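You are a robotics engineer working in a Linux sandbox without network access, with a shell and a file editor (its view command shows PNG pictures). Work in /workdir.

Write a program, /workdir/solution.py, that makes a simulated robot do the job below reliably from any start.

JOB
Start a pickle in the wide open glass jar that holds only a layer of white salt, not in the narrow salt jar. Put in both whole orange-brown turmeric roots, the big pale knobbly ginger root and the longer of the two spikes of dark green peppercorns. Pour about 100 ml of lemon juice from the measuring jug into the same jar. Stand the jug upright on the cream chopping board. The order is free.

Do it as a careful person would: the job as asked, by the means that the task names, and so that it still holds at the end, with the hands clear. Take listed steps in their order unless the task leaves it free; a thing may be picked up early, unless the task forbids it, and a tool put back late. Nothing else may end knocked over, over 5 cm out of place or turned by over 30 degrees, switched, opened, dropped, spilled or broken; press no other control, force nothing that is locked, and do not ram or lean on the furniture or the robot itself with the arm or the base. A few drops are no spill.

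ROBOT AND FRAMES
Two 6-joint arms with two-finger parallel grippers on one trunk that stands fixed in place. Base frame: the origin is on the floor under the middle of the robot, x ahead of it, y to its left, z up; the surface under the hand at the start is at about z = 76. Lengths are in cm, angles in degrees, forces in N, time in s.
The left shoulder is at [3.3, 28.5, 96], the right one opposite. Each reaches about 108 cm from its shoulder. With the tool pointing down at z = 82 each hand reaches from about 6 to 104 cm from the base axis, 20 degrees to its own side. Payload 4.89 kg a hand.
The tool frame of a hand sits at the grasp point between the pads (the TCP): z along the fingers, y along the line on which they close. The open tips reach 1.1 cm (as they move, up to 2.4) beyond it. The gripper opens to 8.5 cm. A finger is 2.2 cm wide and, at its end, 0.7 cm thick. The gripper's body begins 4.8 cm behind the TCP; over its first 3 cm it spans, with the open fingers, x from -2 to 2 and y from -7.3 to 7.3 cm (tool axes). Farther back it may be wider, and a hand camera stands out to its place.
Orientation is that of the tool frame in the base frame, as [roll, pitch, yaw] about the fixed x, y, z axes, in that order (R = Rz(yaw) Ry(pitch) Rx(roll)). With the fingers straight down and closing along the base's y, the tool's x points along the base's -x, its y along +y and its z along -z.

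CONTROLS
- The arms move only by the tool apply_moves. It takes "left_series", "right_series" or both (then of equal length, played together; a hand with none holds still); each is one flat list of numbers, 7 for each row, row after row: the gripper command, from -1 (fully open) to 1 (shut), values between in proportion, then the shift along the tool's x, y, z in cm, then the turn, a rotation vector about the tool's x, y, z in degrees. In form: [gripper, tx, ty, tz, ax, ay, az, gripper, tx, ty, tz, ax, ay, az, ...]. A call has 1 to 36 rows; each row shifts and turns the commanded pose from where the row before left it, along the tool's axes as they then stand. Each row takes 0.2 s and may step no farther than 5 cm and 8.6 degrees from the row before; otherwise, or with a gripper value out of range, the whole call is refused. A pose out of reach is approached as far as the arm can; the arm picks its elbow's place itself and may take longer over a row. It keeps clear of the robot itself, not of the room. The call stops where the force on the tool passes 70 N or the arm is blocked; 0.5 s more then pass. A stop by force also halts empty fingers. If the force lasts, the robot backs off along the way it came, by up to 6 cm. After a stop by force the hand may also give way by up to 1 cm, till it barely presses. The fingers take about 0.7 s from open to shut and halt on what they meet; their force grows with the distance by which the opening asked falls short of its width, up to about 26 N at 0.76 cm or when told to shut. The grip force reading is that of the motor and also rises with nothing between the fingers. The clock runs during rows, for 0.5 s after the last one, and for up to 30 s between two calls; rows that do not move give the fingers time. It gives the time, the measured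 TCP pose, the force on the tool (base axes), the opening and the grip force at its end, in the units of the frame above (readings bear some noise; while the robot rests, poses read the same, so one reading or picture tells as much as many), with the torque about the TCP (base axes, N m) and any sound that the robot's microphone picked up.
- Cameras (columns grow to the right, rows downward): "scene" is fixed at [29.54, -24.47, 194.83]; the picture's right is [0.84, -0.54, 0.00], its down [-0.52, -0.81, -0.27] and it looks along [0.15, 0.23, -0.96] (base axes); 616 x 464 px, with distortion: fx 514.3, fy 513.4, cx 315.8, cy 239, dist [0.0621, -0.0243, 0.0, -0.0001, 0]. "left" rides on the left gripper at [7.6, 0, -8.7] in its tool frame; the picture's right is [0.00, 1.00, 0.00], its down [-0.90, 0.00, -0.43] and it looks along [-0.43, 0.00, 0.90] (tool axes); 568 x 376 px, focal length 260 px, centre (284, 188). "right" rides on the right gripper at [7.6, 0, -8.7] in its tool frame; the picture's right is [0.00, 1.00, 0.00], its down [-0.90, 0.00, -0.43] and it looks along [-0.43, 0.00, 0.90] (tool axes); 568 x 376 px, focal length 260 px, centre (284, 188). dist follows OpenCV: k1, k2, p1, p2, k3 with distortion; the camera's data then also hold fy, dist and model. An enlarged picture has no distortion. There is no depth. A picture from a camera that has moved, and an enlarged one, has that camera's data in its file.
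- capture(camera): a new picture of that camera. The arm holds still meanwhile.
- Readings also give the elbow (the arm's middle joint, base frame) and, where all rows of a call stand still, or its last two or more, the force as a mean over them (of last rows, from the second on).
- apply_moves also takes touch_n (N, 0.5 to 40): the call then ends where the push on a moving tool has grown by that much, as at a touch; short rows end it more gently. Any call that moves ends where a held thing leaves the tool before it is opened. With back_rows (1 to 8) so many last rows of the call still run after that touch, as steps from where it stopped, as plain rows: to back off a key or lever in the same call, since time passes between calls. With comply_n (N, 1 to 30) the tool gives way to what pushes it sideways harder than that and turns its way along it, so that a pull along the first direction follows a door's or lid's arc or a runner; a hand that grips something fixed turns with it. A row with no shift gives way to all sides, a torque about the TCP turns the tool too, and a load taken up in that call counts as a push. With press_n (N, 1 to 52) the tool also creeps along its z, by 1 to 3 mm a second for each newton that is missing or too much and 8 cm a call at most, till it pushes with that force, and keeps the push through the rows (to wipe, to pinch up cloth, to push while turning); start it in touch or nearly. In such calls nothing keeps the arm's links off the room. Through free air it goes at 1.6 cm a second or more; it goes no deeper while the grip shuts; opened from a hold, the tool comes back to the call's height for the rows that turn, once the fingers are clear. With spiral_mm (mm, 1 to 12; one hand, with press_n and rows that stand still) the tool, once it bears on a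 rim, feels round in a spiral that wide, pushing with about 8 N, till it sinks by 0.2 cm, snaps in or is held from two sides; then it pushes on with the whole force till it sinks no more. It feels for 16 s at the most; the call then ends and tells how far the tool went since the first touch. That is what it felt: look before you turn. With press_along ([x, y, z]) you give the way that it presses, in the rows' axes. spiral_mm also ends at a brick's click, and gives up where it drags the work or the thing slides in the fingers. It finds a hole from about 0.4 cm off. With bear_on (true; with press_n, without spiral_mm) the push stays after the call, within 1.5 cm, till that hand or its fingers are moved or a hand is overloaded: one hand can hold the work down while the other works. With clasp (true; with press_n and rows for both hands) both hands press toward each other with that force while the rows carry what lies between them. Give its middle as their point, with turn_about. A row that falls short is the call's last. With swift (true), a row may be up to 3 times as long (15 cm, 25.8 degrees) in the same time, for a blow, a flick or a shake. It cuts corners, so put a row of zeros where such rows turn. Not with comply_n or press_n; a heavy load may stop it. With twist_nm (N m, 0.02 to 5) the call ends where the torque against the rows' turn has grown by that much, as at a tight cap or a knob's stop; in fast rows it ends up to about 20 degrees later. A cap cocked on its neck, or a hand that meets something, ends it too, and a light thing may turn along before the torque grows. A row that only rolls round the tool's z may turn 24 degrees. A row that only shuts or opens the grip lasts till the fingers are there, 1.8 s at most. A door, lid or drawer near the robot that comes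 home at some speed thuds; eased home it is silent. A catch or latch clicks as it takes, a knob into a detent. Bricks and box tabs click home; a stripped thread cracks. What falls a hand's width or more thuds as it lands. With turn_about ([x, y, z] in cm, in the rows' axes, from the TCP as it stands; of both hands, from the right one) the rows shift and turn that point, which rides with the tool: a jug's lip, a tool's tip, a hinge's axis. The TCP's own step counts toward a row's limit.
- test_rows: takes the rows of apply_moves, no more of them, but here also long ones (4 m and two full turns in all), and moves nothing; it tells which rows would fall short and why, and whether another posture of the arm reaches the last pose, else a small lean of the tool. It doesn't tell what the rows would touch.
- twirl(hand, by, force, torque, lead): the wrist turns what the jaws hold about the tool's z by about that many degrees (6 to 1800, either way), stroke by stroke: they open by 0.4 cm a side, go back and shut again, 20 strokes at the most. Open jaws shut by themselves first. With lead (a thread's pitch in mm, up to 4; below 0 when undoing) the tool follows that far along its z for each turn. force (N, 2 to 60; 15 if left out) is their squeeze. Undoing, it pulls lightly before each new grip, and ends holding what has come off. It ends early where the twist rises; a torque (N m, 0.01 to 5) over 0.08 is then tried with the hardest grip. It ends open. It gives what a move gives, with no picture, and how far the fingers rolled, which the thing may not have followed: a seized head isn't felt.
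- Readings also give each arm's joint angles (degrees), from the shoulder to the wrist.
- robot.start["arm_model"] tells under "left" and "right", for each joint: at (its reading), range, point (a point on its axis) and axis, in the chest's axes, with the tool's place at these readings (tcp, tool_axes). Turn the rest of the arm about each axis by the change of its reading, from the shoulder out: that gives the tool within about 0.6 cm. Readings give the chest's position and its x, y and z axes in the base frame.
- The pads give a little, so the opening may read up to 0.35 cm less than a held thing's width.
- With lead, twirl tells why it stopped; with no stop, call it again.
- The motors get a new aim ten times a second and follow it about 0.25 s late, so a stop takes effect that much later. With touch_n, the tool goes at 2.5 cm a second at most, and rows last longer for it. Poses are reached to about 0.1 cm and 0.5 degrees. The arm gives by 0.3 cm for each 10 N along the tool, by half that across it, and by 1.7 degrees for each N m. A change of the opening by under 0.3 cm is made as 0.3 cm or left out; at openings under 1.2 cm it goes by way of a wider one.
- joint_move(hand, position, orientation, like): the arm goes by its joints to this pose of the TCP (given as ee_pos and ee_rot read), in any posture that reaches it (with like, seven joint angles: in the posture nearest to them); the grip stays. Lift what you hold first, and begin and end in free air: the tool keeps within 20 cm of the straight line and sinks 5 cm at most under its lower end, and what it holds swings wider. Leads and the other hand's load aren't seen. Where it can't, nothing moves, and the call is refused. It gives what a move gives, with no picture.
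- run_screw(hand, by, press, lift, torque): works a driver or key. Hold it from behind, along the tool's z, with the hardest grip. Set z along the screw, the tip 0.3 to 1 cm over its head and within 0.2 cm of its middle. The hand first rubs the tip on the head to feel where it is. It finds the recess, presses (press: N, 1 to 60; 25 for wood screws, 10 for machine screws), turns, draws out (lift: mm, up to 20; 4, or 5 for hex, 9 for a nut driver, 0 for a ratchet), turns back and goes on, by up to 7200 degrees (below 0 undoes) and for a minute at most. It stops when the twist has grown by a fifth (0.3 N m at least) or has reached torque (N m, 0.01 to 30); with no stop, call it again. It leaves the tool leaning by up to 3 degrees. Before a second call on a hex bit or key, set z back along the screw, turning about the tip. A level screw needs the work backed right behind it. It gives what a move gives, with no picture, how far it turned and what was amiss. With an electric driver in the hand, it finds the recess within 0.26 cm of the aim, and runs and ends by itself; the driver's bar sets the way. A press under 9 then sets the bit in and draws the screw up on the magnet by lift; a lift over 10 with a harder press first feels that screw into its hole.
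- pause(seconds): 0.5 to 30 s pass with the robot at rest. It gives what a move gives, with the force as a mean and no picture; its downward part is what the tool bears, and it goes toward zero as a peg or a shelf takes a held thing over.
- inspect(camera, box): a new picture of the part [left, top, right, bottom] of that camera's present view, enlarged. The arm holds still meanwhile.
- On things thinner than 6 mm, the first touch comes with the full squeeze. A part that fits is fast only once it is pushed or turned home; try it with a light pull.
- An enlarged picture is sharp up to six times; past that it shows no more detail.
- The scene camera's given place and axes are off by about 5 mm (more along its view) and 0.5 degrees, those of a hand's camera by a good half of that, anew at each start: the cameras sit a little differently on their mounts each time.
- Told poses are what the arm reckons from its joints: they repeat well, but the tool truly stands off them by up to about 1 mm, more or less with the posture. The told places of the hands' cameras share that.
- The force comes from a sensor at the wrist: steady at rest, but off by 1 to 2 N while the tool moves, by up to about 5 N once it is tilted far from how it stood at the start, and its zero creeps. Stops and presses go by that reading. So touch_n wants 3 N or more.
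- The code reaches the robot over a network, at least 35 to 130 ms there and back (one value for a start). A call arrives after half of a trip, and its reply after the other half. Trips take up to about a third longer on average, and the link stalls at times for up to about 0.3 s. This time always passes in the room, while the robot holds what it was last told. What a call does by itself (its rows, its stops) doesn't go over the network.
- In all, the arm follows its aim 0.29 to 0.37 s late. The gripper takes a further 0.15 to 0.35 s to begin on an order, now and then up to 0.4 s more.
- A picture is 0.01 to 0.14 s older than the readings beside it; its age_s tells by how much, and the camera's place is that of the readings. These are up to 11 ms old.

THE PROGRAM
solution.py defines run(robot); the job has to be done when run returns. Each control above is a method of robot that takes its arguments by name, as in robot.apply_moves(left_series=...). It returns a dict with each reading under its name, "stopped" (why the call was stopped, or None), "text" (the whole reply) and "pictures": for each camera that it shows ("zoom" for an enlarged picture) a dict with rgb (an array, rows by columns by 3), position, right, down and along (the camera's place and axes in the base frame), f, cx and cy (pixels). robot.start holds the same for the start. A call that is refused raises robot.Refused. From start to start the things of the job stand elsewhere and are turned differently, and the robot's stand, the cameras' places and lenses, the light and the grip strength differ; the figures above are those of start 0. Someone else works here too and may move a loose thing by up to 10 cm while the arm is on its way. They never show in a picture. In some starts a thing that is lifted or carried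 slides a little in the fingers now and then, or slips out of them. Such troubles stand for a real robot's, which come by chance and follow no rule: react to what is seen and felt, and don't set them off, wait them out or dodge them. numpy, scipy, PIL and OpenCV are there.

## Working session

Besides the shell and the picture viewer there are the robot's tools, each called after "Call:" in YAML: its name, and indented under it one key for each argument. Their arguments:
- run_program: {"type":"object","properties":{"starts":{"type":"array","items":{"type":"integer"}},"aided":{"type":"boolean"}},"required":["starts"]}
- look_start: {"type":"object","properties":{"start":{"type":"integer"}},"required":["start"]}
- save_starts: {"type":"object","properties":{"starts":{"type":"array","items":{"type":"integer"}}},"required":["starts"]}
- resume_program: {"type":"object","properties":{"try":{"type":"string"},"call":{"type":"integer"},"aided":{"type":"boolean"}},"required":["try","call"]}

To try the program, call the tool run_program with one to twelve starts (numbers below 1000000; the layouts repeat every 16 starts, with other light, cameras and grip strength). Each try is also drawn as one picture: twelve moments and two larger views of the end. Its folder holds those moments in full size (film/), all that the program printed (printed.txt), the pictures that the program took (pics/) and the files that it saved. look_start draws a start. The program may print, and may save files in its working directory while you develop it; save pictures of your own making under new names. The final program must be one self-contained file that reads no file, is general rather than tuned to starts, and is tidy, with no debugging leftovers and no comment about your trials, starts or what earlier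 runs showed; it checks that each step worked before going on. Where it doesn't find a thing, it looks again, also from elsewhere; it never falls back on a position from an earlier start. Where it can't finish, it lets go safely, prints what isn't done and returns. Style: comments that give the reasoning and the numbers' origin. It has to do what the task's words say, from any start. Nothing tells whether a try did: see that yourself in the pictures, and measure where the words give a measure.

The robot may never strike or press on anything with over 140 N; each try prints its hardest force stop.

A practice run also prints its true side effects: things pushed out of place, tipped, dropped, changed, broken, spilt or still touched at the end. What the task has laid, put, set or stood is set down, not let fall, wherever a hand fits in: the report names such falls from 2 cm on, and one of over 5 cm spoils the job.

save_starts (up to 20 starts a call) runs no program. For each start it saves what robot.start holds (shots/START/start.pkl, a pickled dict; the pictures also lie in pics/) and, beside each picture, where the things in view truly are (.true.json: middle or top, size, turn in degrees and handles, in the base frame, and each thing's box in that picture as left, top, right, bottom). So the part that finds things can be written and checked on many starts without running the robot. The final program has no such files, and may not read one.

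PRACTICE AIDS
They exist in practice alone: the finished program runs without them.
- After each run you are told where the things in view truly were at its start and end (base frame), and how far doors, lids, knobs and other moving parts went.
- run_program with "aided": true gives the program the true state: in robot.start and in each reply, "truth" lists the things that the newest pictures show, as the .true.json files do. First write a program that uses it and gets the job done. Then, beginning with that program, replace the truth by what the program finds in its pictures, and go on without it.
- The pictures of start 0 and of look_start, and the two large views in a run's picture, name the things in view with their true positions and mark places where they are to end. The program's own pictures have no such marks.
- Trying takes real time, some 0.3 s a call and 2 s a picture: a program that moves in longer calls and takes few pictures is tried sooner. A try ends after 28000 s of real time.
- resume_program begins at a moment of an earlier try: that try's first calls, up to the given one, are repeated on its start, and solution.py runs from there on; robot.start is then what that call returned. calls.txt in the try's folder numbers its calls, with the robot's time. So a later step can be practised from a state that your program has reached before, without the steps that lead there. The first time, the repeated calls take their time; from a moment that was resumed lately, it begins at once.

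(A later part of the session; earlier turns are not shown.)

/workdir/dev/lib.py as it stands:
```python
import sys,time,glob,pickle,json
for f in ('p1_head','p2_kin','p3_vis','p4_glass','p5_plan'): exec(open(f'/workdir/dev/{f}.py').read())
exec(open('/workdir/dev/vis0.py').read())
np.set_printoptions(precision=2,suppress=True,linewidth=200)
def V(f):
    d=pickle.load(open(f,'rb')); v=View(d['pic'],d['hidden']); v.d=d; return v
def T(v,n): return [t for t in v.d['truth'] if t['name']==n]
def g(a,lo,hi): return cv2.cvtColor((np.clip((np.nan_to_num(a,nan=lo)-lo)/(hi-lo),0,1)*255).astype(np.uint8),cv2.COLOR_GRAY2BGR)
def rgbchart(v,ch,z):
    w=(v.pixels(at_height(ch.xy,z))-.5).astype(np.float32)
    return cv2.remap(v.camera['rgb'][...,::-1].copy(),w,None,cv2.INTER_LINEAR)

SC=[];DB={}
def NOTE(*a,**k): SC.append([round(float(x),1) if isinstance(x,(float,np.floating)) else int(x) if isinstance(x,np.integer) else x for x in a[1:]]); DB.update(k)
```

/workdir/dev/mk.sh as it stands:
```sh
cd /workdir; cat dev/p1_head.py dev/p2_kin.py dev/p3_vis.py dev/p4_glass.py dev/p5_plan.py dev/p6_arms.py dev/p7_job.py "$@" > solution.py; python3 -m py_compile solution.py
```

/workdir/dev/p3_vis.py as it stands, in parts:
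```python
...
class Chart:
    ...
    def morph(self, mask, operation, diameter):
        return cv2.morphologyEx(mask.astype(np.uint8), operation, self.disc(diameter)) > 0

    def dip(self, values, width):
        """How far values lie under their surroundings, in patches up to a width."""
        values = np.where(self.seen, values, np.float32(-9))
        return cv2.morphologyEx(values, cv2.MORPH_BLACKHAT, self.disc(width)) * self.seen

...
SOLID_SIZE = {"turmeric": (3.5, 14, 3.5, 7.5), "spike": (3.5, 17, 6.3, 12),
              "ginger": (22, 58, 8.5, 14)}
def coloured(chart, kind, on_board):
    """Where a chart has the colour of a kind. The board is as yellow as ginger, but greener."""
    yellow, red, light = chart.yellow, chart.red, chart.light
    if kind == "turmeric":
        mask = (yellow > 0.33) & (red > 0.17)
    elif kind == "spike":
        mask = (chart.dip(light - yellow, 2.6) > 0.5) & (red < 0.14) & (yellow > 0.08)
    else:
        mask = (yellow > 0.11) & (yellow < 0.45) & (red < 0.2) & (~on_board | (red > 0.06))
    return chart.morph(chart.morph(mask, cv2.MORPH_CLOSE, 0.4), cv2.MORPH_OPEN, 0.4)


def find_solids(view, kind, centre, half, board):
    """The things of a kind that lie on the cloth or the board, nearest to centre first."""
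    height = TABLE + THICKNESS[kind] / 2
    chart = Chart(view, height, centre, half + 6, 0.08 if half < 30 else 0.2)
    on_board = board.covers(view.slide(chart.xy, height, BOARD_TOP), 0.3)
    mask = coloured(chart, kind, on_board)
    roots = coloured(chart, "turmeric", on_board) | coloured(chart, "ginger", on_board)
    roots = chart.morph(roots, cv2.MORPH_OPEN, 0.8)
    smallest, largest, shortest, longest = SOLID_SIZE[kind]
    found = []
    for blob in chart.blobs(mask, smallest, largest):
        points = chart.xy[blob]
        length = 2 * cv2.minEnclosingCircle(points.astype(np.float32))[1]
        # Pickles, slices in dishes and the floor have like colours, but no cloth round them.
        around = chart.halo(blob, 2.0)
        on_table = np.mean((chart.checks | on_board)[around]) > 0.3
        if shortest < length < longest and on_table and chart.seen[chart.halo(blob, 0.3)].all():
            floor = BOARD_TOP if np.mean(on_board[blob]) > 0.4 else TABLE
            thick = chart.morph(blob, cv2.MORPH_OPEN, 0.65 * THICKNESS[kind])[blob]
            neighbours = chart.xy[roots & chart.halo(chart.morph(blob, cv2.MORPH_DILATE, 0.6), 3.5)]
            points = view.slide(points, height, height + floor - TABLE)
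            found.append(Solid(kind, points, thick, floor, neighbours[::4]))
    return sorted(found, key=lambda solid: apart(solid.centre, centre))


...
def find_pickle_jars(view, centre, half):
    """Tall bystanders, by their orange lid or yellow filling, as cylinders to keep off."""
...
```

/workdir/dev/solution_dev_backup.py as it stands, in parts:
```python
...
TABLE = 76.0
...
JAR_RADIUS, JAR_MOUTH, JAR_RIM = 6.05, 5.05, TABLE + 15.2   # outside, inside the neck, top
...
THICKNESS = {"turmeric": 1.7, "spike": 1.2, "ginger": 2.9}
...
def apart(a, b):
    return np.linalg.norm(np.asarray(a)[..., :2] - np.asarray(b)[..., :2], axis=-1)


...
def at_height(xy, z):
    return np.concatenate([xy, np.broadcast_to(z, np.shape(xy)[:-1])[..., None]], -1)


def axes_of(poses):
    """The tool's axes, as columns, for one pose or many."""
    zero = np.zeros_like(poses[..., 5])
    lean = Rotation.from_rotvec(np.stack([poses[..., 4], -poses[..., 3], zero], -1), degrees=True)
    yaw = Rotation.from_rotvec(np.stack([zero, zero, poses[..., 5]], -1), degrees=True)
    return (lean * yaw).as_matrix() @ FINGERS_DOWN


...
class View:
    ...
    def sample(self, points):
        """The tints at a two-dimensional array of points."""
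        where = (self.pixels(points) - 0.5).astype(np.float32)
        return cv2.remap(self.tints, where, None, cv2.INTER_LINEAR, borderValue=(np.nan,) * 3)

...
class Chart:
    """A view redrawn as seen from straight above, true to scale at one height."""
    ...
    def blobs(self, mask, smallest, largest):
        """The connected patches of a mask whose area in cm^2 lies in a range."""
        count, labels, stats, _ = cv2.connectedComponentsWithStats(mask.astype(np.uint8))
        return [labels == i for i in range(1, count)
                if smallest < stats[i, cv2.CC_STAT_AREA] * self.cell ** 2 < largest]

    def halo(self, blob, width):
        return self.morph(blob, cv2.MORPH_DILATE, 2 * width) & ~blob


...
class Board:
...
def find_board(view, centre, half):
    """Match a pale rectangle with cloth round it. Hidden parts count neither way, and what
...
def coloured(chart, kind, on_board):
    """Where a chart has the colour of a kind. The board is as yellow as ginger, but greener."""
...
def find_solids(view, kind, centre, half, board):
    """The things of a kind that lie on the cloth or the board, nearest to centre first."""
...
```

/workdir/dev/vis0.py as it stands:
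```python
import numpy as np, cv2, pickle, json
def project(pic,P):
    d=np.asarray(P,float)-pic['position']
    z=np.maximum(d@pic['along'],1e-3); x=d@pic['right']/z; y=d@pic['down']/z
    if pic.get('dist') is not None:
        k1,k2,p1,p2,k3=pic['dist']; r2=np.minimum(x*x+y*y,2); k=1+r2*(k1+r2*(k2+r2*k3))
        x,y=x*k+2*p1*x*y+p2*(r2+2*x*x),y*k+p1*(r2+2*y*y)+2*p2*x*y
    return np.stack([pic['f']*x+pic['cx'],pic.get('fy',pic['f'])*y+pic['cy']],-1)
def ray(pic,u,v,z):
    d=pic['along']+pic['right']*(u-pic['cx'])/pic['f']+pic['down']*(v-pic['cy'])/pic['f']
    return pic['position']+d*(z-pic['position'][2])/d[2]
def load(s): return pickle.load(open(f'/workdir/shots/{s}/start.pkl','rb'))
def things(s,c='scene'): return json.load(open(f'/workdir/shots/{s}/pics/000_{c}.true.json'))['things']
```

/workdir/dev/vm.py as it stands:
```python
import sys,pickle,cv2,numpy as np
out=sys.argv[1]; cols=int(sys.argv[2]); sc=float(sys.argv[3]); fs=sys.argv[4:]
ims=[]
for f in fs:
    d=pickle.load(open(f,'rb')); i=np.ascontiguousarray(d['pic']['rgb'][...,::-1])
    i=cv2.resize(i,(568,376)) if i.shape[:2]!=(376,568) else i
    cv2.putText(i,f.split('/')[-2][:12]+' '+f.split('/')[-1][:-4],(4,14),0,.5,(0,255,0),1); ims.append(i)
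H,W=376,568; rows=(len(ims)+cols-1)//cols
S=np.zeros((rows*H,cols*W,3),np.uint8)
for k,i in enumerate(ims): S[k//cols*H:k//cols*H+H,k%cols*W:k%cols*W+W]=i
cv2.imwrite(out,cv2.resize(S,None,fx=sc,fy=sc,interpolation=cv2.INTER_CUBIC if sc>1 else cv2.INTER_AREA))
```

```bash
cd /workdir && cut -c1-220 runs/025_start50/log.txt | head -50; echo; cut -c1-250 runs/025_start51/log.txt | sed -n '/JOLT jug/,$p' | head -30
```

```text
[22] align left [0.02 0.06 0.23] [array([51.45,  7.67,  5.17]), array([51.25,  7.79,  5.14])]
[39] align right [ 0.38  0.12 -0.18] [array([51.72,  7.6 ,  5.07]), array([51.1 ,  7.85,  5.04])]
[52] survey [51.47  7.73] [31.62  0.24 76.  ] 257.5 Board(centre=array([ 80.5 , -13.25]), yaw=-1) {'jar': [array([82.36,  4.4 ]), array([ 84.01, -41.66])], 'jug': [], 'turmeric': [array([ 52.44, -23.09]), array([85.9 , 3
[56] JOLT turmeric [3.92 8.69]
[67]   sight off turmeric [ 56.53 -14.09] [ 52.62 -22.79] v 11
[71] pick turmeric right [ 54.25 -23.83  78.5   -0.     0.   140.  ] 1.39
[80] gripped 1.41
[83] lifted 1.41
[87] lower -1.19 15 [-1.2  -0.2  -1.04] -180
[92] low 1.41 0.0
[99] new area 6.64
[110]   sight off turmeric [85.9  38.77] [87.47 41.87] v 15
[115]   no sight turmeric [87.47 41.87] v 16 []
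[118]   no sight turmeric [87.47 41.87] v 17 []
[120]   no sight turmeric [91.94 39.84] v 18 []
[123]   no sight turmeric [99.68 39.47] v 19 []
[132]   no sight turmeric [91.94 39.83] v 21 []
[134]   sight off turmeric [99.69 39.48] [100.4   43.06] v 22
[138]   no sight turmeric [100.4   43.06] v 23 []
[140]   no sight turmeric [100.4   43.06] v 24 []
[149]   sight off turmeric [85.93 38.77] [87.05 42.01] v 26
[153]   no sight turmeric [87.05 42.01] v 27 []
[156]   no sight turmeric [87.05 42.01] v 28 []
[164]   sight off turmeric [85.91 38.78] [87.1  42.01] v 30
[170]   sight off turmeric [87.1  42.01] [93.78 43.55] v 31
Trouble: the turmeric is not where it was after each look.
[189] survey [51.36  7.74] [31.63  0.22 76.  ] 259.16 Board(centre=array([ 80.5 , -13.25]), yaw=-1) {'jar': [array([51.78,  8.58]), array([82.34,  4.4 ]), array([ 84.02, -41.62])], 'jug': [], 'turmeric': [array([85.94, 3
[194]   sight off turmeric [85.94 38.77] [86.96 41.94] v 36
[201]   no sight turmeric [86.96 41.94] v 37 []
[203]   sight off turmeric [86.96 41.94] [93.85 43.45] v 38
[212]   no sight turmeric [93.85 43.45] v 39 []
[214]   no sight turmeric [93.85 43.45] v 40 []
[217]   no sight turmeric [91.87 39.75] v 41 []
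[219]   no sight turmeric [99.66 39.47] v 42 []
[229]   sight off turmeric [85.88 38.78] [87.68 41.69] v 44
[235]   no sight turmeric [87.68 41.69] v 45 []
[237]   no sight turmeric [87.68 41.69] v 46 []
[246]   sight off turmeric [85.96 38.78] [87.07 42.09] v 48
[252]   no sight turmeric [87.07 42.09] v 49 []
[254]   sight off turmeric [87.07 42.09] [93.69 43.48] v 50
[262]   no sight turmeric [93.69 43.48] v 51 []
[264]   no sight turmeric [93.69 43.48] v 52 []
[273]   sight off turmeric [85.91 38.78] [87.2  41.84] v 54
Trouble: the turmeric is not where it was after each look.
[287] survey [51.38  7.71] [31.63  0.23 76.  ] 258.76 Board(centre=array([ 80.5 , -13.25]), yaw=-1) {'jar': [array([51.72,  8.55]), array([82.34,  4.4 ]), array([ 84.02, -41.6 ])], 'jug': [], 'turmeric': [array([85.93, 3
[292]   sight off turmeric [85.93 38.77] [87.51 41.83] v 58
[296]   no sight turmeric [87.51 41.83] v 59 []
[299]   no sight turmeric [87.51 41.83] v 60 []
[301]   no sight turmeric [91.92 39.83] v 61 []
[304]   no sight turmeric [99.67 39.47] v 62 []

[266] JOLT jug [-3.48  8.24]
[281] approach left 90.0 None
Trouble: the jug is not where it was.
[297]   sight off jug [64.24  7.59] [67.63 -0.73] v 38
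[299] survey [56.65 16.18] [67.73 -0.66 76.  ] 313.74 Board(centre=array([95., 13.]), yaw=43) {'jar': [array([83.72, 26.6 ])], 'jug': [array([67.64, -0.09])], 'turmeric': [], 'spike': [array([95., 13.])], 'ginger': []}
[302]   jug [67.71 -0.66 76.  ] 14.37 313.4
[304]   jug [67.71 -0.66 76.  ] 14.5 313.44
[304] jug 313.42 0.0
[311] approach left 90.0 (array([-0.05, -0.08,  0.  ]), 1.8510526262241456, 318.3357486437288)
[319] clamp 3.97 (array([-0.23, -4.82,  3.71]), array([-0.42,  1.5 ,  2.85]), 1)
[322] clamp 3.97 (array([-0.15, -4.85,  3.69]), array([-0.42,  1.44,  2.79]), 1)
[322] JOLT jar pour [ 6.96 -7.09]
Trouble: the jug cannot be brought over the jar.
Trouble: there is no free way for the left arm.
Trouble: there is no free way for the left arm.
Trouble: there is no free way for the left arm.
Trouble: there is no free way for the left arm.
Trouble: there is no free way for the left arm.
Trouble: there is no free way for the left arm.
Trouble: there is no free way for the left arm.
Trouble: there is no free way for the left arm.
Trouble: there is no free way for the left arm.
Trouble: there is no free way for the left arm.
Trouble: there is no free way for the left arm.
Not done: 100 ml of juice into the jar; the jug onto the board; the hands clear.
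```

```bash
cd /workdir && grep -n "pick\|play\|Trouble" runs/025_start50/log.txt | cut -c1-200; grep -n survey runs/025_start50/log.txt | head -1 | cut -c200-600; python3 dev/vm.py /tmp/m.png 2 1 runs/025_start50/v001* runs/025_start50/v015* runs/025_start50/v022* runs/025_start50/v031*
```

```text
6:[71] pick turmeric right [ 54.25 -23.83  78.5   -0.     0.   140.  ] 1.39
26:Trouble: the turmeric is not where it was after each look.
44:Trouble: the turmeric is not where it was after each look.
53:[326] pick turmeric left [94.56 43.24 78.5   0.    0.   80.  ] 1.54
54:  !! play 331.6 take stopped in row 13 (left hand): the force on the tool changed by as much as was asked; the commanded pose now l [ 0.24  0.18  4.13 -0.02 -0.1   0.3 ] [0.1, -0.2, 1.3] []
55:Trouble: the fingers met something above the turmeric.
59:[367] pick spike right [ 86.07 -18.98  79.3   -0.     0.   120.  ] 1.37
70:[439] pick ginger left [ 50.38 -29.87  78.43   0.    -0.   -70.  ] 3.0
83:Trouble: the jug is not where it was.
101:  !! play 585.4 set_jug_down stopped in row 23 (left hand): the force on the tool changed by as much as was asked; the commanded pose now l [-0.08  0.1   0.93  0.46 -0.2  -0.01] [-0.2, -0.8, -0.5]
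127:Trouble: the turmeric is not where it was after each look.
147:Trouble: the turmeric is not where it was after each look.
167:Trouble: the turmeric is not where it was after each look.
3.09]), array([85.9 , 38.77]), array([91.94, 39.84]), array([99.68, 39.47])], 'spike': [array([ 84.29, -17.32]), array([ 80.5 , -13.25])], 'ginger': [array([ 52.52, -34.31])]}
```

View /tmp/m.png

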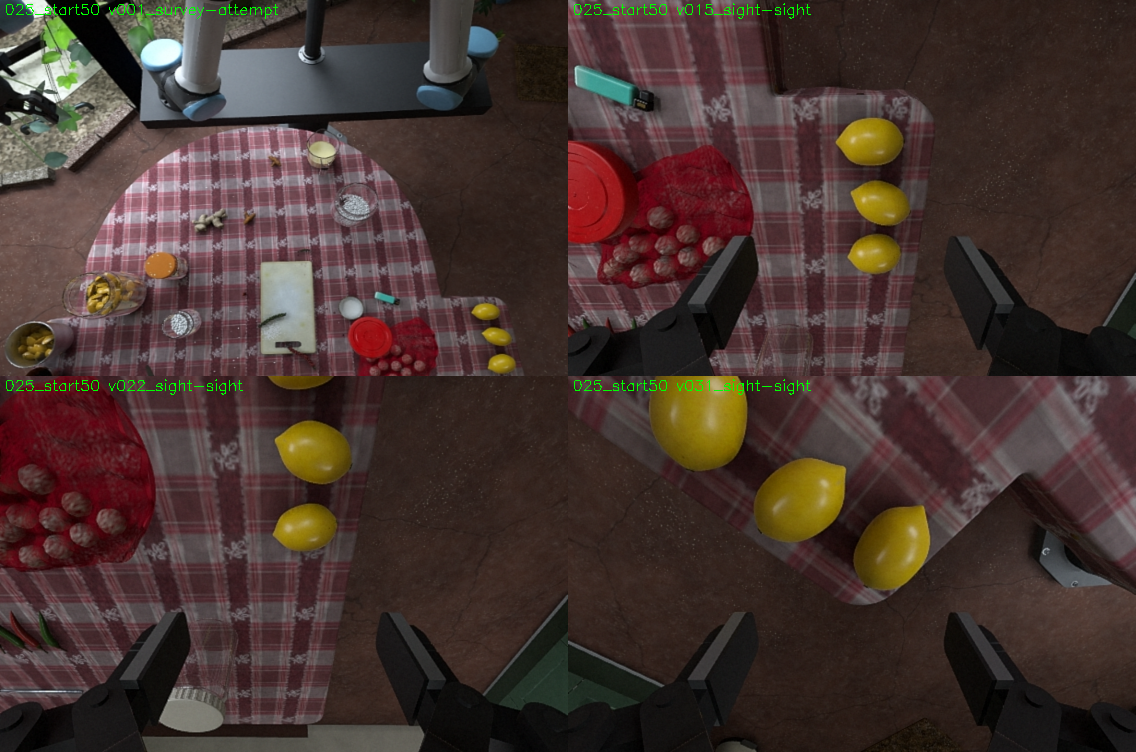

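```bash
cd /workdir && cat > dev/turmtest.py <<'EOF'
exec(open('/workdir/dev/lib.py').read())
import os
# scene views: saved starts and run surveys
items=[]
for f in sorted(glob.glob('runs/*/v001_*.pkl')):
    v=V(f)
    if v.d['camera']=='scene' and v.d['truth']: items.append((f,v,v.d['truth']))
print(len(items))
R=[];L=[]
for f,v,truth in items:
    board=find_board(v,np.array([62,-10.]),45)
    if board is None: continue
    found=find_solids(v,'turmeric',np.array([62,-10.]),45,board)
    tr=[np.array(t['centre']) for t in truth if t['name']=='turmeric root']
    for c in tr:
        ch=Chart(v,TABLE+.85,c,5,0.2); m=(ch.yellow>0.33)&(apart(ch.xy,c)<4.5)
        hit=any(apart(s.centre,c)<3 for s in found)
        R.append((f[5:16],hit,m.sum()*.04,coloured(ch,'turmeric',np.False_).sum()*.04,*np.percentile(ch.red[m],[10,50]),*np.percentile(ch.yellow[m],[50,90]),np.median(ch.light[m])))
    false=[s.centre for s in found if all(apart(s.centre,c)>3 for c in tr)]
    if false: print(f[5:16],'false',np.round(false))
    for t in truth:
        if t['name']=='lemon':
            c=np.array(t['centre']); ch=Chart(v,c[2],c,4,0.2); m=(ch.yellow>0.33)&(apart(ch.xy,c)<3.5)
            if m.sum()>50: L.append((*np.percentile(ch.red[m],[50,90]),*np.percentile(ch.yellow[m],[10,50]),np.median(ch.light[m])))
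for r in R:
    if not r[1]: print(r[0],np.round(r[2:],2))
print('turm area,area2,red10,red50,y50,y90,light\n',np.round(np.percentile([r[2:] for r in R],[0,5,50,95,100],axis=0),2))
if L: print('lemon red50,red90,y10,y50,light\n',np.round(np.percentile(L,[0,5,50,95,100],axis=0),2))
EOF
python3 dev/turmtest.py
```

```text
61
009_start0/ false [[99. 39.]]
012_start4/ false [[100.  37.]
 [104.  38.]]
013_start4/ false [[100.  37.]
 [104.  38.]]
014_start7/ false [[ 86.  39.]
 [100.  39.]]
015_start18 false [[85. 39.]
 [92. 40.]]
015_start22 false [[86. 40.]]
017_start18 false [[85. 39.]
 [92. 40.]]
017_start22 false [[86. 40.]]
017_start23 false [[ 85.  40.]
 [100.  40.]]
017_start24 false [[106. -17.]]
018_start34 false [[ 87.  39.]
 [101.  40.]]
018_start38 false [[85. 40.]]
018_start39 false [[ 68. -44.]
 [100.  40.]]
019_start47 false [[100.  39.]
 [104.  38.]]
025_start47 false [[100.  39.]
 [104.  38.]]
025_start50 false [[ 86.  39.]
 [ 92.  40.]
 [100.  39.]]
015_start17 [ 3.8   3.68  0.36  0.4   0.42  0.5  -0.68]
015_start18 [ 3.8   3.68  0.34  0.39  0.4   0.46 -0.61]
015_start31 [ 4.64  4.52  0.34  0.4   0.47  0.73 -0.64]
017_start17 [ 3.8   3.68  0.36  0.4   0.42  0.5  -0.67]
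017_start18 [ 3.72  3.52  0.34  0.39  0.4   0.45 -0.6 ]
017_start31 [ 4.64  4.52  0.34  0.4   0.47  0.73 -0.64]
018_start44 [ 3.28  3.2   0.34  0.36  0.37  0.41 -0.38]
018_start44 [ 4.72  4.68  0.34  0.38  0.44  0.6  -0.39]
025_start50 [ 3.96  3.84  0.34  0.37  0.41  0.48 -0.53]
turm area,area2,red10,red50,y50,y90,light
 [[ 3.28  3.2   0.29  0.34  0.37  0.41 -0.98]
 [ 3.98  3.86  0.31  0.35  0.41  0.48 -0.84]
 [ 5.86  5.82  0.34  0.39  0.46  0.6  -0.6 ]
 [ 6.92  6.88  0.37  0.42  0.51  0.77 -0.3 ]
 [ 7.32  7.32  0.38  0.43  0.58  0.89 -0.19]]
```

```bash
cd /workdir && cat > /tmp/a.py <<'EOF'
exec(open('/workdir/dev/lib.py').read())
for f in ['runs/025_start50/v001*','runs/025_start50/v015*','runs/025_start50/v031*','runs/018_start34/v001*','runs/019_start47/v001*','runs/012_start4/v001*','runs/018_start39/v001*','runs/017_start24/v001*']:
    v=V(glob.glob(f)[0]); 
    c=np.array([95,41.]) if 'start39' not in f and 'start24' not in f else np.array([68,-44.]) if 'start39' in f else np.array([106,-17.])
    ch=Chart(v,TABLE+.85,c,14 if c[1]>0 else 5,0.2); m=ch.yellow>0.33; t=coloured(ch,'turmeric',np.False_)
    print(f[5:22],'all red',np.percentile(ch.red[m],[10,50,90,99]),'yellow',np.percentile(ch.yellow[m],[10,50,90]),'| in mask red',np.percentile(ch.red[t],[10,50,90]),'yellow',np.percentile(ch.yellow[t],[10,50,90]))
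for f,c in (('runs/015_start31/v001*',None),('runs/018_start44/v001*',None),('runs/025_start50/v001*',None),('runs/015_start17/v001*',None)):
    v=V(glob.glob(f)[0])
    for t in T(v,'turmeric root'):
        c=np.array(t['centre']); ch=Chart(v,TABLE+.85,c,8,0.2); m=coloured(ch,'turmeric',np.False_)
        print(f[5:16],c,[(round(b.sum()*.04,1),round(2*cv2.minEnclosingCircle(ch.xy[b].astype(np.float32))[1],1),round(np.mean(ch.checks[ch.halo(b,2.0)]),2)) for b in ch.blobs(m,0.3,30)])
# close views
import random
fs=sorted(glob.glob('runs/0[12]*/v*sight-take*.pkl')); random.seed(0); random.shuffle(fs); R=[]
for f in fs[:400]:
    v=V(f); p=v.d['pose']
    for t in T(v,'turmeric root'):
        c=np.array(t['centre'])
        if apart(c,p)>6 or c[2]>77.0: continue
        ch=Chart(v,TABLE+.85,c,5,0.08); m=coloured(ch,'turmeric',np.False_); bl=ch.blobs(m,2,30)
        if len(bl)==1: m=bl[0]; R.append((m.sum()*.0064,*np.percentile(ch.red[m],[2,10,50]),*np.percentile(ch.yellow[m],[50,90,99])))
print(len(R),'area red2 red10 red50 y50 y90 y99\n',np.percentile(R,[0,5,50,95,100],axis=0))
EOF
python3 /tmp/a.py
```

```text
025_start50/v001* all red [0.16 0.2  0.33 0.6 ] yellow [0.6  1.4  2.05] | in mask red [0.18 0.2  0.36] yellow [0.59 1.48 2.07]
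025_start50/v015* all red [0.13 0.16 0.21 0.43] yellow [0.67 1.71 2.45] | in mask red [0.17 0.19 0.28] yellow [0.61 1.61 2.58]
025_start50/v031* all red [0.12 0.16 0.26 0.51] yellow [0.73 1.76 2.47] | in mask red [0.17 0.2  0.29] yellow [0.85 1.79 2.59]
018_start34/v001* all red [0.13 0.17 0.32 0.63] yellow [0.63 1.5  2.27] | in mask red [0.17 0.21 0.46] yellow [0.53 1.22 2.27]
019_start47/v001* all red [0.13 0.16 0.3  0.57] yellow [0.58 1.29 1.92] | in mask red [0.18 0.21 0.44] yellow [0.47 1.02 1.88]
012_start4/v001* all red [0.15 0.18 0.37 0.69] yellow [0.59 1.45 2.21] | in mask red [0.18 0.23 0.46] yellow [0.51 1.29 2.16]
018_start39/v001* all red [0.21 0.3  0.57 0.63] yellow [0.36 0.45 0.95] | in mask red [0.22 0.3  0.57] yellow [0.36 0.46 0.95]
017_start24/v001* all red [0.19 0.28 0.51 0.58] yellow [0.35 0.44 0.84] | in mask red [0.22 0.29 0.52] yellow [0.36 0.46 0.85]
015_start31 [ 31.6 -10.9  76.8] [(np.float64(4.2), 3.4, np.float64(0.51))]
015_start31 [ 44.2 -23.8  76.8] [(np.float64(4.5), 3.5, np.float64(0.36))]
018_start44 [27.4  0.7 76.8] [(np.float64(3.2), 3.3, np.float64(0.45))]
018_start44 [26.4 -9.9 76.8] [(np.float64(4.7), 3.6, np.float64(0.63))]
025_start50 [ 32.9 -14.4  76.8] [(np.float64(3.8), 3.2, np.float64(0.56))]
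025_start50 [ 52.9 -22.8  76.8] [(np.float64(5.0), 3.4, np.float64(0.52))]
015_start17 [ 52.6 -17.7  76.8] [(np.float64(3.7), 3.2, np.float64(0.55))]
015_start17 [ 68.4 -43.5  76.8] [(np.float64(5.4), 3.7, np.float64(0.57))]Traceback (most recent call last):
  File "/tmp/a.py", line 22, in <module>
    print(len(R),'area red2 red10 red50 y50 y90 y99\n',np.percentile(R,[0,5,50,95,100],axis=0))
                                                       ~~~~~~~~~~~~~^^^^^^^^^^^^^^^^^^^^^^^^^^
    return _quantile_unchecked(
        a, q, axis, out, overwrite_input, method, keepdims, weights)
    return _ureduce(a,
                    func=_quantile_ureduce_func,
    ...<5 lines>...
                    overwrite_input=overwrite_input,
                    method=method)
    r = func(a, **kwargs)
    result = _quantile(arr,
                       quantiles=q,
    ...<2 lines>...
                       out=out,
                       weights=wgt)
    slices_having_nans = np.isnan(arr[-1, ...])
                                  ~~~^^^^^^^^^
IndexError: index -1 is out of bounds for axis 0 with size 0
```

```bash
cd /workdir && cat > dev/closestat.py <<'EOF'
exec(open('/workdir/dev/lib.py').read())
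import random,os
fs=sorted(glob.glob('runs/0[12]*/v*sight-[ts]*.pkl')); random.seed(0); random.shuffle(fs); R={k:[] for k in THICKNESS}
names={'turmeric':'turmeric root','ginger':'ginger root','spike':'green pepper spike'}
first={}
for f in fs:
    run=os.path.dirname(f)
    if run not in first: first[run]=V(sorted(glob.glob(run+'/v001*'))[0])
    v0=first[run]; 
    if not T(v0,'chopping board'): continue
    b=T(v0,'chopping board')[0]; board=Board(np.array(b['top'][:2])+[1,0],b['yaw']-90)
    d=pickle.load(open(f,'rb')); p=d['pose']
    if d['loaded']: continue
    for kind,n in names.items():
      for t in T(v0,n):
        c=np.array(t['centre'])
        if apart(c,p)>6 or p[2]>100: continue
        v=V(f)
        for s in find_solids(v,kind,c[:2],4,board)[:1]:
            if apart(s.centre,c)>2.5: continue
            tints=v.sample(at_height(s.points,s.floor+THICKNESS[kind]/2)[None])[0]
            R[kind].append((len(s.points)*.0064,2*cv2.minEnclosingCircle(s.points.astype(np.float32))[1],*np.nanpercentile(tints[:,1],[2,10,50]),*np.nanpercentile(tints[:,0],[50,90,99])))
for k in R: print(k,len(R[k]),'area length red2 red10 red50 y50 y90 y99\n',np.percentile(R[k],[0,5,50,95,100],axis=0))
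EOF
python3 dev/closestat.py
```

```text
turmeric 156 area length red2 red10 red50 y50 y90 y99
 [[6.4  4.67 0.25 0.29 0.34 0.47 0.57 0.61]
 [7.13 4.72 0.28 0.3  0.35 0.48 0.59 0.7 ]
 [7.71 5.1  0.32 0.34 0.38 0.55 0.67 0.84]
 [8.32 5.4  0.35 0.36 0.4  0.63 0.79 1.06]
 [8.56 5.46 0.37 0.39 0.43 0.66 0.84 1.18]]
spike 88 area length red2 red10 red50 y50 y90 y99
 [[ 7.07  7.92 -0.33 -0.27 -0.19  0.18  0.29  0.38]
 [ 7.89  8.15 -0.27 -0.23 -0.17  0.22  0.36  0.49]
 [ 9.17  8.51 -0.21 -0.17 -0.12  0.28  0.5   0.7 ]
 [11.61  8.79 -0.14 -0.12 -0.07  0.36  0.65  0.89]
 [12.81  8.88 -0.12 -0.1  -0.05  0.39  0.71  1.01]]
ginger 95 area length red2 red10 red50 y50 y90 y99
 [[32.49 10.71 -0.11 -0.04  0.04  0.16  0.2   0.23]
 [34.98 10.98  0.    0.02  0.05  0.17  0.2   0.24]
 [38.14 11.22  0.04  0.05  0.08  0.18  0.23  0.31]
 [42.33 11.79  0.06  0.07  0.1   0.19  0.27  0.39]
 [43.67 11.86  0.07  0.08  0.11  0.19  0.29  0.44]]
```

```bash
cd /workdir && python3 - <<'EOF'
s=open('dev/p3_vis.py').read()
s=s.replace('''    if kind == "turmeric":
        mask = (yellow > 0.33) & (red > 0.17)
''','''    if kind == "turmeric":      # the shaded edge of a lemon is as orange
        lemons = chart.morph(chart.morph(yellow > 1.0, cv2.MORPH_OPEN, 2.0), cv2.MORPH_DILATE, 3.0)
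        mask = (yellow > 0.33) & (red > 0.17) & ~lemons
''')
s=s.replace('''    smallest, largest, shortest, longest = SOLID_SIZE[kind]
''','''    smallest, largest, shortest, longest = SOLID_SIZE[kind]
    if half > 20:       # from afar, thin ends blur into the cloth
        smallest, shortest = 0.6 * smallest, 0.75 * shortest
''')
open('dev/p3_vis.py','w').write(s)
EOF
cat > dev/falsetest.py <<'EOF'
exec(open('/workdir/dev/lib.py').read())
import random,os
fs=sorted(glob.glob('runs/0[12]*/v*.pkl')); random.seed(int(sys.argv[1])); random.shuffle(fs)
names={'turmeric':'turmeric root','ginger':'ginger root','spike':'green pepper spike'}
first={}; t0=time.time(); n=0; F=[]
for f in fs[int(sys.argv[1])::2] if False else sorted(fs)[int(sys.argv[1])::2]:
    if time.time()-t0>520: break
    run=os.path.dirname(f)
    if run not in first: first[run]=V(sorted(glob.glob(run+'/v001*'))[0])
    v0=first[run]
    if not T(v0,'chopping board') or not T(v0,'wide jar') or not T(v0,'measuring jug'): continue
    b=T(v0,'chopping board')[0]; board=Board(np.array(b['top'][:2])+[1,0],b['yaw']-90)
    d=pickle.load(open(f,'rb')); p=d['pose']
    if d['loaded'] or p is None or d['pic']['f']>300: continue
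    z=axes_of(p)[:,2]; aim=p[:2]+z[:2]*(TABLE-p[2])/z[2]
    jar=np.array(T(v0,'wide jar')[0]['centre']); jug=np.array(T(v0,'measuring jug')[0]['centre'])
    if apart(aim,jug)<4 and p[2]<100: continue
    v=V(f); n+=1
    for kind,nm in names.items():
        for s in find_solids(v,kind,aim,22 if p[2]>104 else 14,board):
            if any(apart(s.centre,np.array(t['centre']))<3 for t in T(v0,nm)) or apart(s.centre,jar)<8: continue
            F.append((kind,f,s.centre,len(s.points)*.0064,apart(s.centre,jug),p[2]))
print(n,'views'); pickle.dump(F,open(f'/tmp/F{sys.argv[1]}.pkl','wb'))
EOF
(python3 dev/falsetest.py 0 & python3 dev/falsetest.py 1; wait); python3 - <<'EOF'
import pickle,numpy as np
F=pickle.load(open('/tmp/F0.pkl','rb'))+pickle.load(open('/tmp/F1.pkl','rb'))
seen=set()
for k,f,c,a,dj,z in sorted(F,key=lambda e:(e[0],e[1])):
    key=(k,f[5:16],tuple(np.round(c/6)))
    if key in seen: continue
    seen.add(key); print(k,f[5:38],np.round(c),round(a,1),'jug',round(dj),'z',round(z))
EOF
```

```text
541 views
574 views
ginger 012_start4/v059_jug_is_on_board-s [54.  1.] 47.6 jug 2 z 101
ginger 014_start10/v029_sight-sight.pkl [ 82. -23.] 39.7 jug 27 z 101
ginger 014_start11/v008_sight-sight.pkl [42.  7.] 40.7 jug 1 z 96
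ginger 014_start12/v026_sight-sight.pkl [45. 17.] 44.7 jug 1 z 88
ginger 014_start5/v035_jug_is_on_board-s [84. -8.] 42.2 jug 47 z 101
ginger 015_start14/v008_sight-sight.pkl [39.  3.] 34.5 jug 2 z 96
ginger 015_start17/v060_jug_is_on_board- [47. -4.] 55.5 jug 1 z 102
ginger 015_start20/v038_jug_is_on_board- [54.  1.] 49.8 jug 1 z 102
ginger 015_start22/v036_take_jug-pour.pk [ 77. -12.] 23.7 jug 47 z 93
ginger 015_start28/v021_sight-sight.pkl [45. 17.] 43.7 jug 1 z 88
ginger 015_start28/v031_take_jug-pour.pk [77. -6.] 23.3 jug 40 z 93
ginger 015_start33/v032_jug_is_on_board- [47. -4.] 48.8 jug 2 z 101
ginger 017_start17/v018_take_jug-_run.pk [48. -4.] 56.8 jug 2 z 92
ginger 018_start42/v022_take_jug-_run.pk [62. -7.] 52.3 jug 1 z 92
ginger 019_start41/v049_sight-sight.pkl [ 58. -12.] 39.0 jug 28 z 96
ginger 019_start43/v008_sight-sight.pkl [42.  6.] 25.2 jug 2 z 96
ginger 019_start45/v008_sight-sight.pkl [54.  0.] 42.9 jug 1 z 96
ginger 019_start46/v008_sight-sight.pkl [39.  3.] 26.2 jug 3 z 96
ginger 025_start47/v059_take_jug-tj.pkl [ 74. -10.] 28.9 jug 34 z 93
spike 012_start4/v055_measure_held_jug- [ 81. -12.] 7.3 jug 29 z 106
spike 019_start41/v033_sight-sight.pkl [56. -5.] 5.6 jug 21 z 96
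spike 025_start47/v067_take_jug-tj.pkl [ 77. -22.] 4.5 jug 42 z 93
spike 025_start50/v032_sight-sight.pkl [101.  42.] 13.6 jug 80 z 88
turmeric 011_start1/v008_take-run.pkl [ 77. -53.] 7.3 jug 58 z 96
turmeric 011_start2/v008_take-run.pkl [ 68. -42.] 5.0 jug 55 z 96
turmeric 012_start3/v017_sight-sight.pkl [64.  6.] 8.0 jug 8 z 96
turmeric 014_start6/v017_sight-sight.pkl [27. -4.] 7.4 jug 12 z 96
turmeric 014_start6/v018_sight-sight.pkl [27. -4.] 7.4 jug 12 z 88
turmeric 014_start7/v022_sight-sight.pkl [ 68. -43.] 11.8 jug 49 z 96
turmeric 014_start8/v021_sight-sight.pkl [106. -18.] 5.7 jug 51 z 96
turmeric 015_start13/v023_sight-sight.pkl [ 68. -47.] 6.8 jug 50 z 96
turmeric 015_start16/v010_sight-sight.pkl [ 68. -43.] 7.3 jug 46 z 96
turmeric 015_start17/v015_sight-sight.pkl [ 64. -15.] 7.9 jug 22 z 96
turmeric 015_start17/v060_jug_is_on_board- [ 64. -15.] 7.8 jug 22 z 102
turmeric 015_start31/v021_sight-sight.pkl [ 72. -48.] 6.2 jug 59 z 96
turmeric 015_start33/v012_sight-sight.pkl [ 78. -53.] 9.0 jug 59 z 96
turmeric 017_start23/v014_snap-pour_exp.pk [87. 37.] 3.5 jug 51 z 104
turmeric 019_start41/v037_sight-sight.pkl [ 73. -37.] 3.7 jug 56 z 96
turmeric 019_start43/v020_sight-sight.pkl [53. 29.] 7.1 jug 24 z 96
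turmeric 019_start43/v030_sight-sight.pkl [ 67. -38.] 7.0 jug 53 z 96
turmeric 019_start45/v025_sight-sight.pkl [ 68. -48.] 10.3 jug 50 z 96
turmeric 019_start46/v043_take_jug-tj.pkl [39.  7.] 6.6 jug 2 z 92
turmeric 019_start47/v076_leads-search.pkl [80. 26.] 2.7 jug 43 z 108
turmeric 019_start47/v262_leads-search.pkl [ 73. -47.] 3.3 jug 59 z 108
turmeric 019_start48/v008_sight-sight.pkl [ 68. -43.] 10.8 jug 47 z 96
turmeric 019_start48/v044_take_jug-tj.pkl [43. -5.] 4.2 jug 3 z 92
turmeric 025_start51/v025_sight-sight.pkl [106. -18.] 9.7 jug 43 z 96
turmeric 025_start53/v025_sight-sight.pkl [46. 16.] 5.1 jug 4 z 96
```

```bash
cd /workdir && cat > /tmp/a.py <<'EOF'
exec(open('/workdir/dev/lib.py').read())
F=pickle.load(open('/tmp/F0.pkl','rb'))+pickle.load(open('/tmp/F1.pkl','rb'))
want=['015_start22/v036','019_start41/v049','025_start47/v059','012_start4/v055','019_start41/v033','025_start47/v067','025_start50/v032','011_start1/v008','014_start7/v022','014_start6/v017','014_start8/v021','025_start51/v025','017_start23/v014','019_start41/v037','019_start43/v030','019_start47/v076','019_start47/v262','019_start45/v025']
ims=[]
for w in want:
    for k,f,c,a,dj,z in F:
        if w in f:
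            v=V(f); ch=Chart(v,TABLE+1,c,10,0.1); im=rgbchart(v,ch,TABLE+1)[:200,:200].copy()
            cv2.putText(im,k+' '+w[4:],(2,10),0,.35,(0,255,0),1); cv2.circle(im,(100,100),2,(255,0,0),-1); ims.append(im); break
while len(ims)%6: ims.append(ims[0]*0)
cv2.imwrite('/tmp/m.png',np.vstack([np.hstack(ims[i:i+6]) for i in range(0,len(ims),6)]))
EOF
python3 /tmp/a.py
```

```text
(no output)
```

View /tmp/m.png

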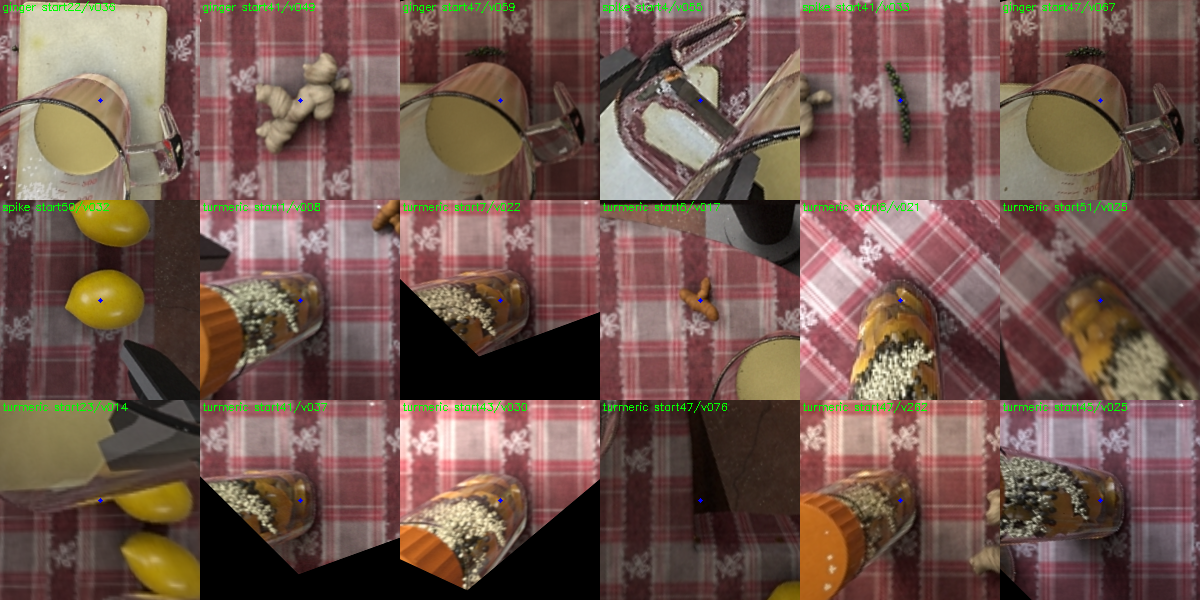

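```bash
cd /workdir && for r in 014_start6 012_start3 019_start41; do echo == $r; cat runs/$r/log.txt runs/$r/printed.txt 2>/dev/null | cut -c1-190 | sed -n 3,26p; done; python3 - <<'EOF'
exec(open('/workdir/dev/lib.py').read())
for r in ('014_start6','012_start3'):
    v=V(sorted(glob.glob(f'runs/{r}/v001*'))[0]); print(r,[t['centre'] for t in T(v,'turmeric root')])
EOF
```

```text
== 014_start6
[40] survey [65.24 22.41] [34.14  4.45 76.  ] 251.93 Board(centre=array([ 80.75, -12.75]), yaw=-1) {'jar': [array([ 84.03, -40.9 ]), array([82.58,  5.05])], 'jug': [], 'turmeric': [array([ 3
[48] pick turmeric right [ 32.33 -12.09  78.43  -0.     0.   110.  ] 3.17
[56] gripped 3.09
[59] lifted 3.09
  ** MOVED 60.6 turmeric root 13.4 [27.3 -3.8 76.8] [[29.96, 53.9, 118.04], [33.9, -10.64, 96.47]]
  !! play 60.6 travel stopped in row 4 (right hand): the held thing left the tool; the commanded pose is now the measured one [ -30.57  -32.22   -7.68   -3.32   -3.46 -169.2 ] [-0.5, -0.3, 0
   60.6 ['heard: thud']
Trouble: the right hand stopped on its way: stopped in row 4 (right hand): the held thing left the tool; the commanded pose is now the measured one.
[78] survey [65.17 22.43] [34.06  4.39 76.  ] 254.24 Board(centre=array([ 80.75, -12.75]), yaw=-1) {'jar': [array([63.93, 23.45]), array([ 84.06, -41.01]), array([82.57,  5.07])], 'jug': [ar
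[94] pick turmeric right [  36.8   -24.53   78.5    -0.     -0.   -100.  ] 1.46
[102] gripped 1.53
[105] lifted 1.53
[110] lower -1.09 30 [-0.8 -0.2 -0.5] -90
[116] low 1.47 0.0
   117.5 ['heard: thud']
[124] new area 6.56
[138] pick turmeric left [  26.42   -4.39   78.68   23.49    8.55 -160.  ] 3.12
[147] gripped 2.49
  !! play 148.0 take stopped in row 2 (left hand): the held thing left the tool; the commanded pose is now the measured one [ 0.13 -0.26  0.39 -0.05  0.12  0.3 ] [0.2, 0.8, 1.5] []
Trouble: the turmeric did not come up with the hand.
Trouble: there is no free way for the left arm.
Trouble: there is no free way for the left arm.
Trouble: there is no free way for the left arm.
Trouble: there is no free way for the left arm.
== 012_start3
[44] survey [57.04 16.71] [67.62 -0.61 76.05] 268.34 Board(centre=array([93. , 13.5]), yaw=45) {'jar': [array([83.51, 27.8 ])], 'jug': [], 'turmeric': [array([ 48.93, -11.38]), array([78.14,
[59] pick turmeric left [ 49.15 -12.38  78.58  -0.     0.   100.  ] 3.25
[68] gripped 3.08
[72] lifted 3.08
  ** MOVED 77.3 turmeric root 19.2 [63.8  6.3 76.8] [[54.57, 7.48, 99.4], [30.12, -54.07, 117.95]]
  !! play 77.3 travel stopped in row 24 (left hand): the held thing left the tool; the commanded pose is now the measured one [-2.47 -9.23 -4.8  -0.28 -0.1  80.2 ] [0.0, -0.5, -0.5] []
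   77.3 ['heard: thud']
Trouble: the left hand stopped on its way: stopped in row 24 (left hand): the held thing left the tool; the commanded pose is now the measured one.
[93] survey [56.81 16.24] [67.84 -0.61 76.16] 268.23 Board(centre=array([93. , 13.5]), yaw=45) {'jar': [array([83.51, 27.79])], 'jug': [], 'turmeric': [array([78.14, -5.9 ]), array([63.63,  
[104] pick turmeric left [  79.93   -6.61   78.65   -0.     -0.   -160.  ] 1.71
[112] gripped 1.48
[116] lifted 1.48
[120] lower -1.27 30 [-0.8 -0.2 -0.5] -150
[126] low 1.48 0.0
  ** MOVED 127.4 turmeric root 10.3 [59.8 18.1 78.5] [[57.36, 16.82, 90.75], [30.11, -54.07, 117.96]]
[133] new area 3.01
Trouble: no hand can take the turmeric to the jar.
[152] survey [56.8  16.24] [67.86 -0.62 76.15] 268.01 Board(centre=array([93. , 13.5]), yaw=45) {'jar': [array([83.51, 27.79])], 'jug': [], 'turmeric': [array([63.68,  7.54])], 'spike': [arr
Trouble: no hand can take the turmeric to the jar.
[170] survey [56.84 16.25] [67.86 -0.61 76.14] 267.73 Board(centre=array([93. , 13.5]), yaw=45) {'jar': [array([83.5, 27.8])], 'jug': [], 'turmeric': [array([63.67,  7.6 ])], 'spike': [array
Trouble: no hand can take the turmeric to the jar.
[187] survey [56.79 16.24] [67.83 -0.61 76.14] 267.13 Board(centre=array([93. , 13.5]), yaw=45) {'jar': [array([83.51, 27.8 ])], 'jug': [], 'turmeric': [array([63.66,  7.6 ])], 'spike': [arr
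Trouble: no hand can take the turmeric to the jar.
[204] survey [56.83 16.22] [67.85 -0.61 76.15] 267.4 Board(centre=array([93. , 13.5]), yaw=45) {'jar': [array([83.52, 27.79])], 'jug': [], 'turmeric': [array([63.65,  7.62])], 'spike': [arra
== 019_start41
[44] survey [55.38 19.45] [41.48 11.35 76.  ] 289.45 Board(centre=array([87.25, -8.5 ]), yaw=-2) {'jar': [array([22.11, -5.74]), array([ 90.44, -36.09])], 'jug': [], 'turmeric': [array([54.0
[47] JOLT turmeric [-3.51  4.48]
[51]   sight off turmeric [49.72  5.59] [53.31  1.08] v 9
[54] pick turmeric right [  51.57    1.02   78.5    -0.     -0.   -170.  ] 1.6
[64] gripped 1.48
[66] lifted 1.48
[70] lower -1.0 0 [ 1.2  -0.2  -1.17] -180
[75] low 1.48 0.0
[83] new area 6.51
[107] pick turmeric left [  38.95  -22.18   78.5    -0.     -0.   -100.  ] 1.38
[116] gripped 1.52
[119] lifted 1.52
[123] lower -1.19 15 [-1.2  -0.2  -1.05] -150
[128] low 1.52 0.0
[136] new area 4.05
[140] JOLT spike [-3.88 -4.93]
[152]   sight off spike [ 85.68 -14.8 ] [89.76 -9.77] v 18
[156] pick spike right [ 87.65 -10.9   79.3    0.     0.    30.  ] 1.18
[164] gripped 1.12
[168] lifted 1.12
[168] JOLT jar spike [5.41 6.5 ]
[174]   no sight jar [60.8  25.91] v 21 [('find_jar', 29, array([55.99, 21.26,  5.07])), ('find_jar', 32, array([55.22, 19.4 ,  4.94])), ('find_jar', 28, array([55.99, 21.03,  5.28])), ('fin
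Trouble: the jar is not in sight.
[198]   sight off jar [60.8  25.91] [55.48 19.28] v 23
014_start6 [[35.8, -26.3, 76.8], [32.2, -12.4, 76.8]]
012_start3 [[77.9, -6.7, 76.8], [48.9, -12.7, 76.8]]
```

```bash
cd /workdir && grep -n "ginger" runs/019_start41/log.txt | cut -c1-160 | head; python3 - <<'EOF'
s=open('dev/p3_vis.py').read()
old=s[s.index('    if kind == "turmeric":      # the shaded'):s.index('def find_solids')]
new='''    if kind == "turmeric":
        mask = (yellow > 0.33) & (red > 0.17)
    elif kind == "spike":
        mask = (chart.dip(light - yellow, 2.6) > 0.5) & (red < 0.14) & (yellow > 0.08)
    else:
        mask = (yellow > 0.11) & (yellow < 0.45) & (red < 0.2) & (~on_board | (red > 0.06))
    # Nothing is as yellow as a lemon, but its shaded edge passes for any of the three.
    mask &= ~chart.morph(chart.morph(yellow > 1.0, cv2.MORPH_OPEN, 2.0), cv2.MORPH_DILATE, 3.0)
    return chart.morph(chart.morph(mask, cv2.MORPH_CLOSE, 0.4), cv2.MORPH_OPEN, 0.4)


'''
s=s.replace(old,new)
open('dev/p3_vis.py','w').write(s)
EOF
cat > dev/scenetest.py <<'EOF'
exec(open('/workdir/dev/lib.py').read())
names={'turmeric':'turmeric root','ginger':'ginger root','spike':'green pepper spike'}
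C=np.array([62,-10.]); miss={k:0 for k in names}; n=0
for f in sorted(glob.glob('runs/*/v001_*.pkl')):
    v=V(f)
    if v.d['camera']!='scene' or not T(v,'wide jar') or not T(v,'measuring jug'): continue
    board=find_board(v,C,45); n+=1
    obs=find_pickle_jars(v,C,45)+[(*T(v,'wide jar')[0]['centre'][:2],JAR_RADIUS,JAR_RIM),(*T(v,'measuring jug')[0]['centre'][:2],5.5,87.5)]
    def behind(s):
        sight=np.linspace(at_height(s.centre,s.floor),v.position,200)
        return any(np.any((apart(sight,[x,y])<r)&(sight[:,2]<top)) for x,y,r,top in obs)
    for k,nm in names.items():
        found=[s for s in find_solids(v,k,C,45,board) if not behind(s)]
        tr=[np.array(t['centre']) for t in T(v,nm)]
        m=[c[:2] for c in tr if all(apart(s.centre,c)>3 for s in found)]; miss[k]+=len(m)
        fl=[s.centre for s in found if all(apart(s.centre,c)>3 for c in tr)]
        if (m and k!='spike') or fl: print(f[5:16],k,'missed',m,'false',np.round(fl).tolist())
print(n,miss)
EOF
python3 dev/scenetest.py
```

```text
3:[44] survey [55.38 19.45] [41.48 11.35 76.  ] 289.45 Board(centre=array([87.25, -8.5 ]), yaw=-2) {'jar': [array([22.11, -5.74]), array([ 90.44, -36.09])], 'ju
27:[204] survey [55.42 19.32] [41.53 11.2  76.  ] 304.72 Board(centre=array([87.25, -8.5 ]), yaw=-2) {'jar': [array([22.2, -5.8]), array([ 90.42, -36.08]), arra
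37:[270] survey [55.43 19.31] [41.53 11.2  76.  ] 305.61 Board(centre=array([87.25, -8.5 ]), yaw=-2) {'jar': [array([22.21, -5.82]), array([ 90.42, -36.08]), ar
44:[314] JOLT ginger [-4.56 -4.8 ]
45:[326]   no sight ginger [ 53.47 -21.26] v 38 []
46:[328]   sight off ginger [ 53.47 -21.26] [ 58.18 -16.46] v 39
47:[332] pick ginger right [ 62.83 -18.8   78.44  -0.     0.   140.  ] 2.87
50:Trouble: the ginger did not come up with the hand.
51:[359] survey [55.44 19.31] [41.56 11.19 76.  ] 305.49 Board(centre=array([87.25, -8.5 ]), yaw=-2) {'jar': [array([22.29, -5.75]), array([ 90.42, -36.08]), ar
52:[371] pick ginger left [ 62.09 -14.64  78.44  -0.     0.   170.  ] 2.94
015_start18 turmeric missed [] false [[92.0, 40.0]]
015_start36 turmeric missed [] false [[108.0, 37.0]]
017_start18 turmeric missed [] false [[92.0, 40.0]]
017_start23 turmeric missed [] false [[92.0, 41.0]]
018_start42 turmeric missed [] false [[103.0, 30.0]]
019_start47 turmeric missed [] false [[104.0, 37.0]]
025_start47 turmeric missed [] false [[104.0, 37.0]]
025_start50 turmeric missed [] false [[98.0, 40.0]]
61 {'turmeric': 0, 'ginger': 0, 'spike': 0}
```

```bash
cd /workdir && cat > /tmp/a.py <<'EOF'
exec(open('/workdir/dev/lib.py').read())
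board=Board(np.array([80.5,-13.25]),-1); n=0
for f in sorted(glob.glob('runs/025_start50/v*.pkl')):
    d=pickle.load(open(f,'rb')); p=d['pose']
    if p is None or apart(p,[93,40])>18: continue
    v=V(f); n+=1
    for k in THICKNESS:
        for s in find_solids(v,k,p[:2],14,board): print(f[-24:],k,s.centre,len(s.points)*.0064)
print(n)
EOF
python3 /tmp/a.py
```

```text
93
```

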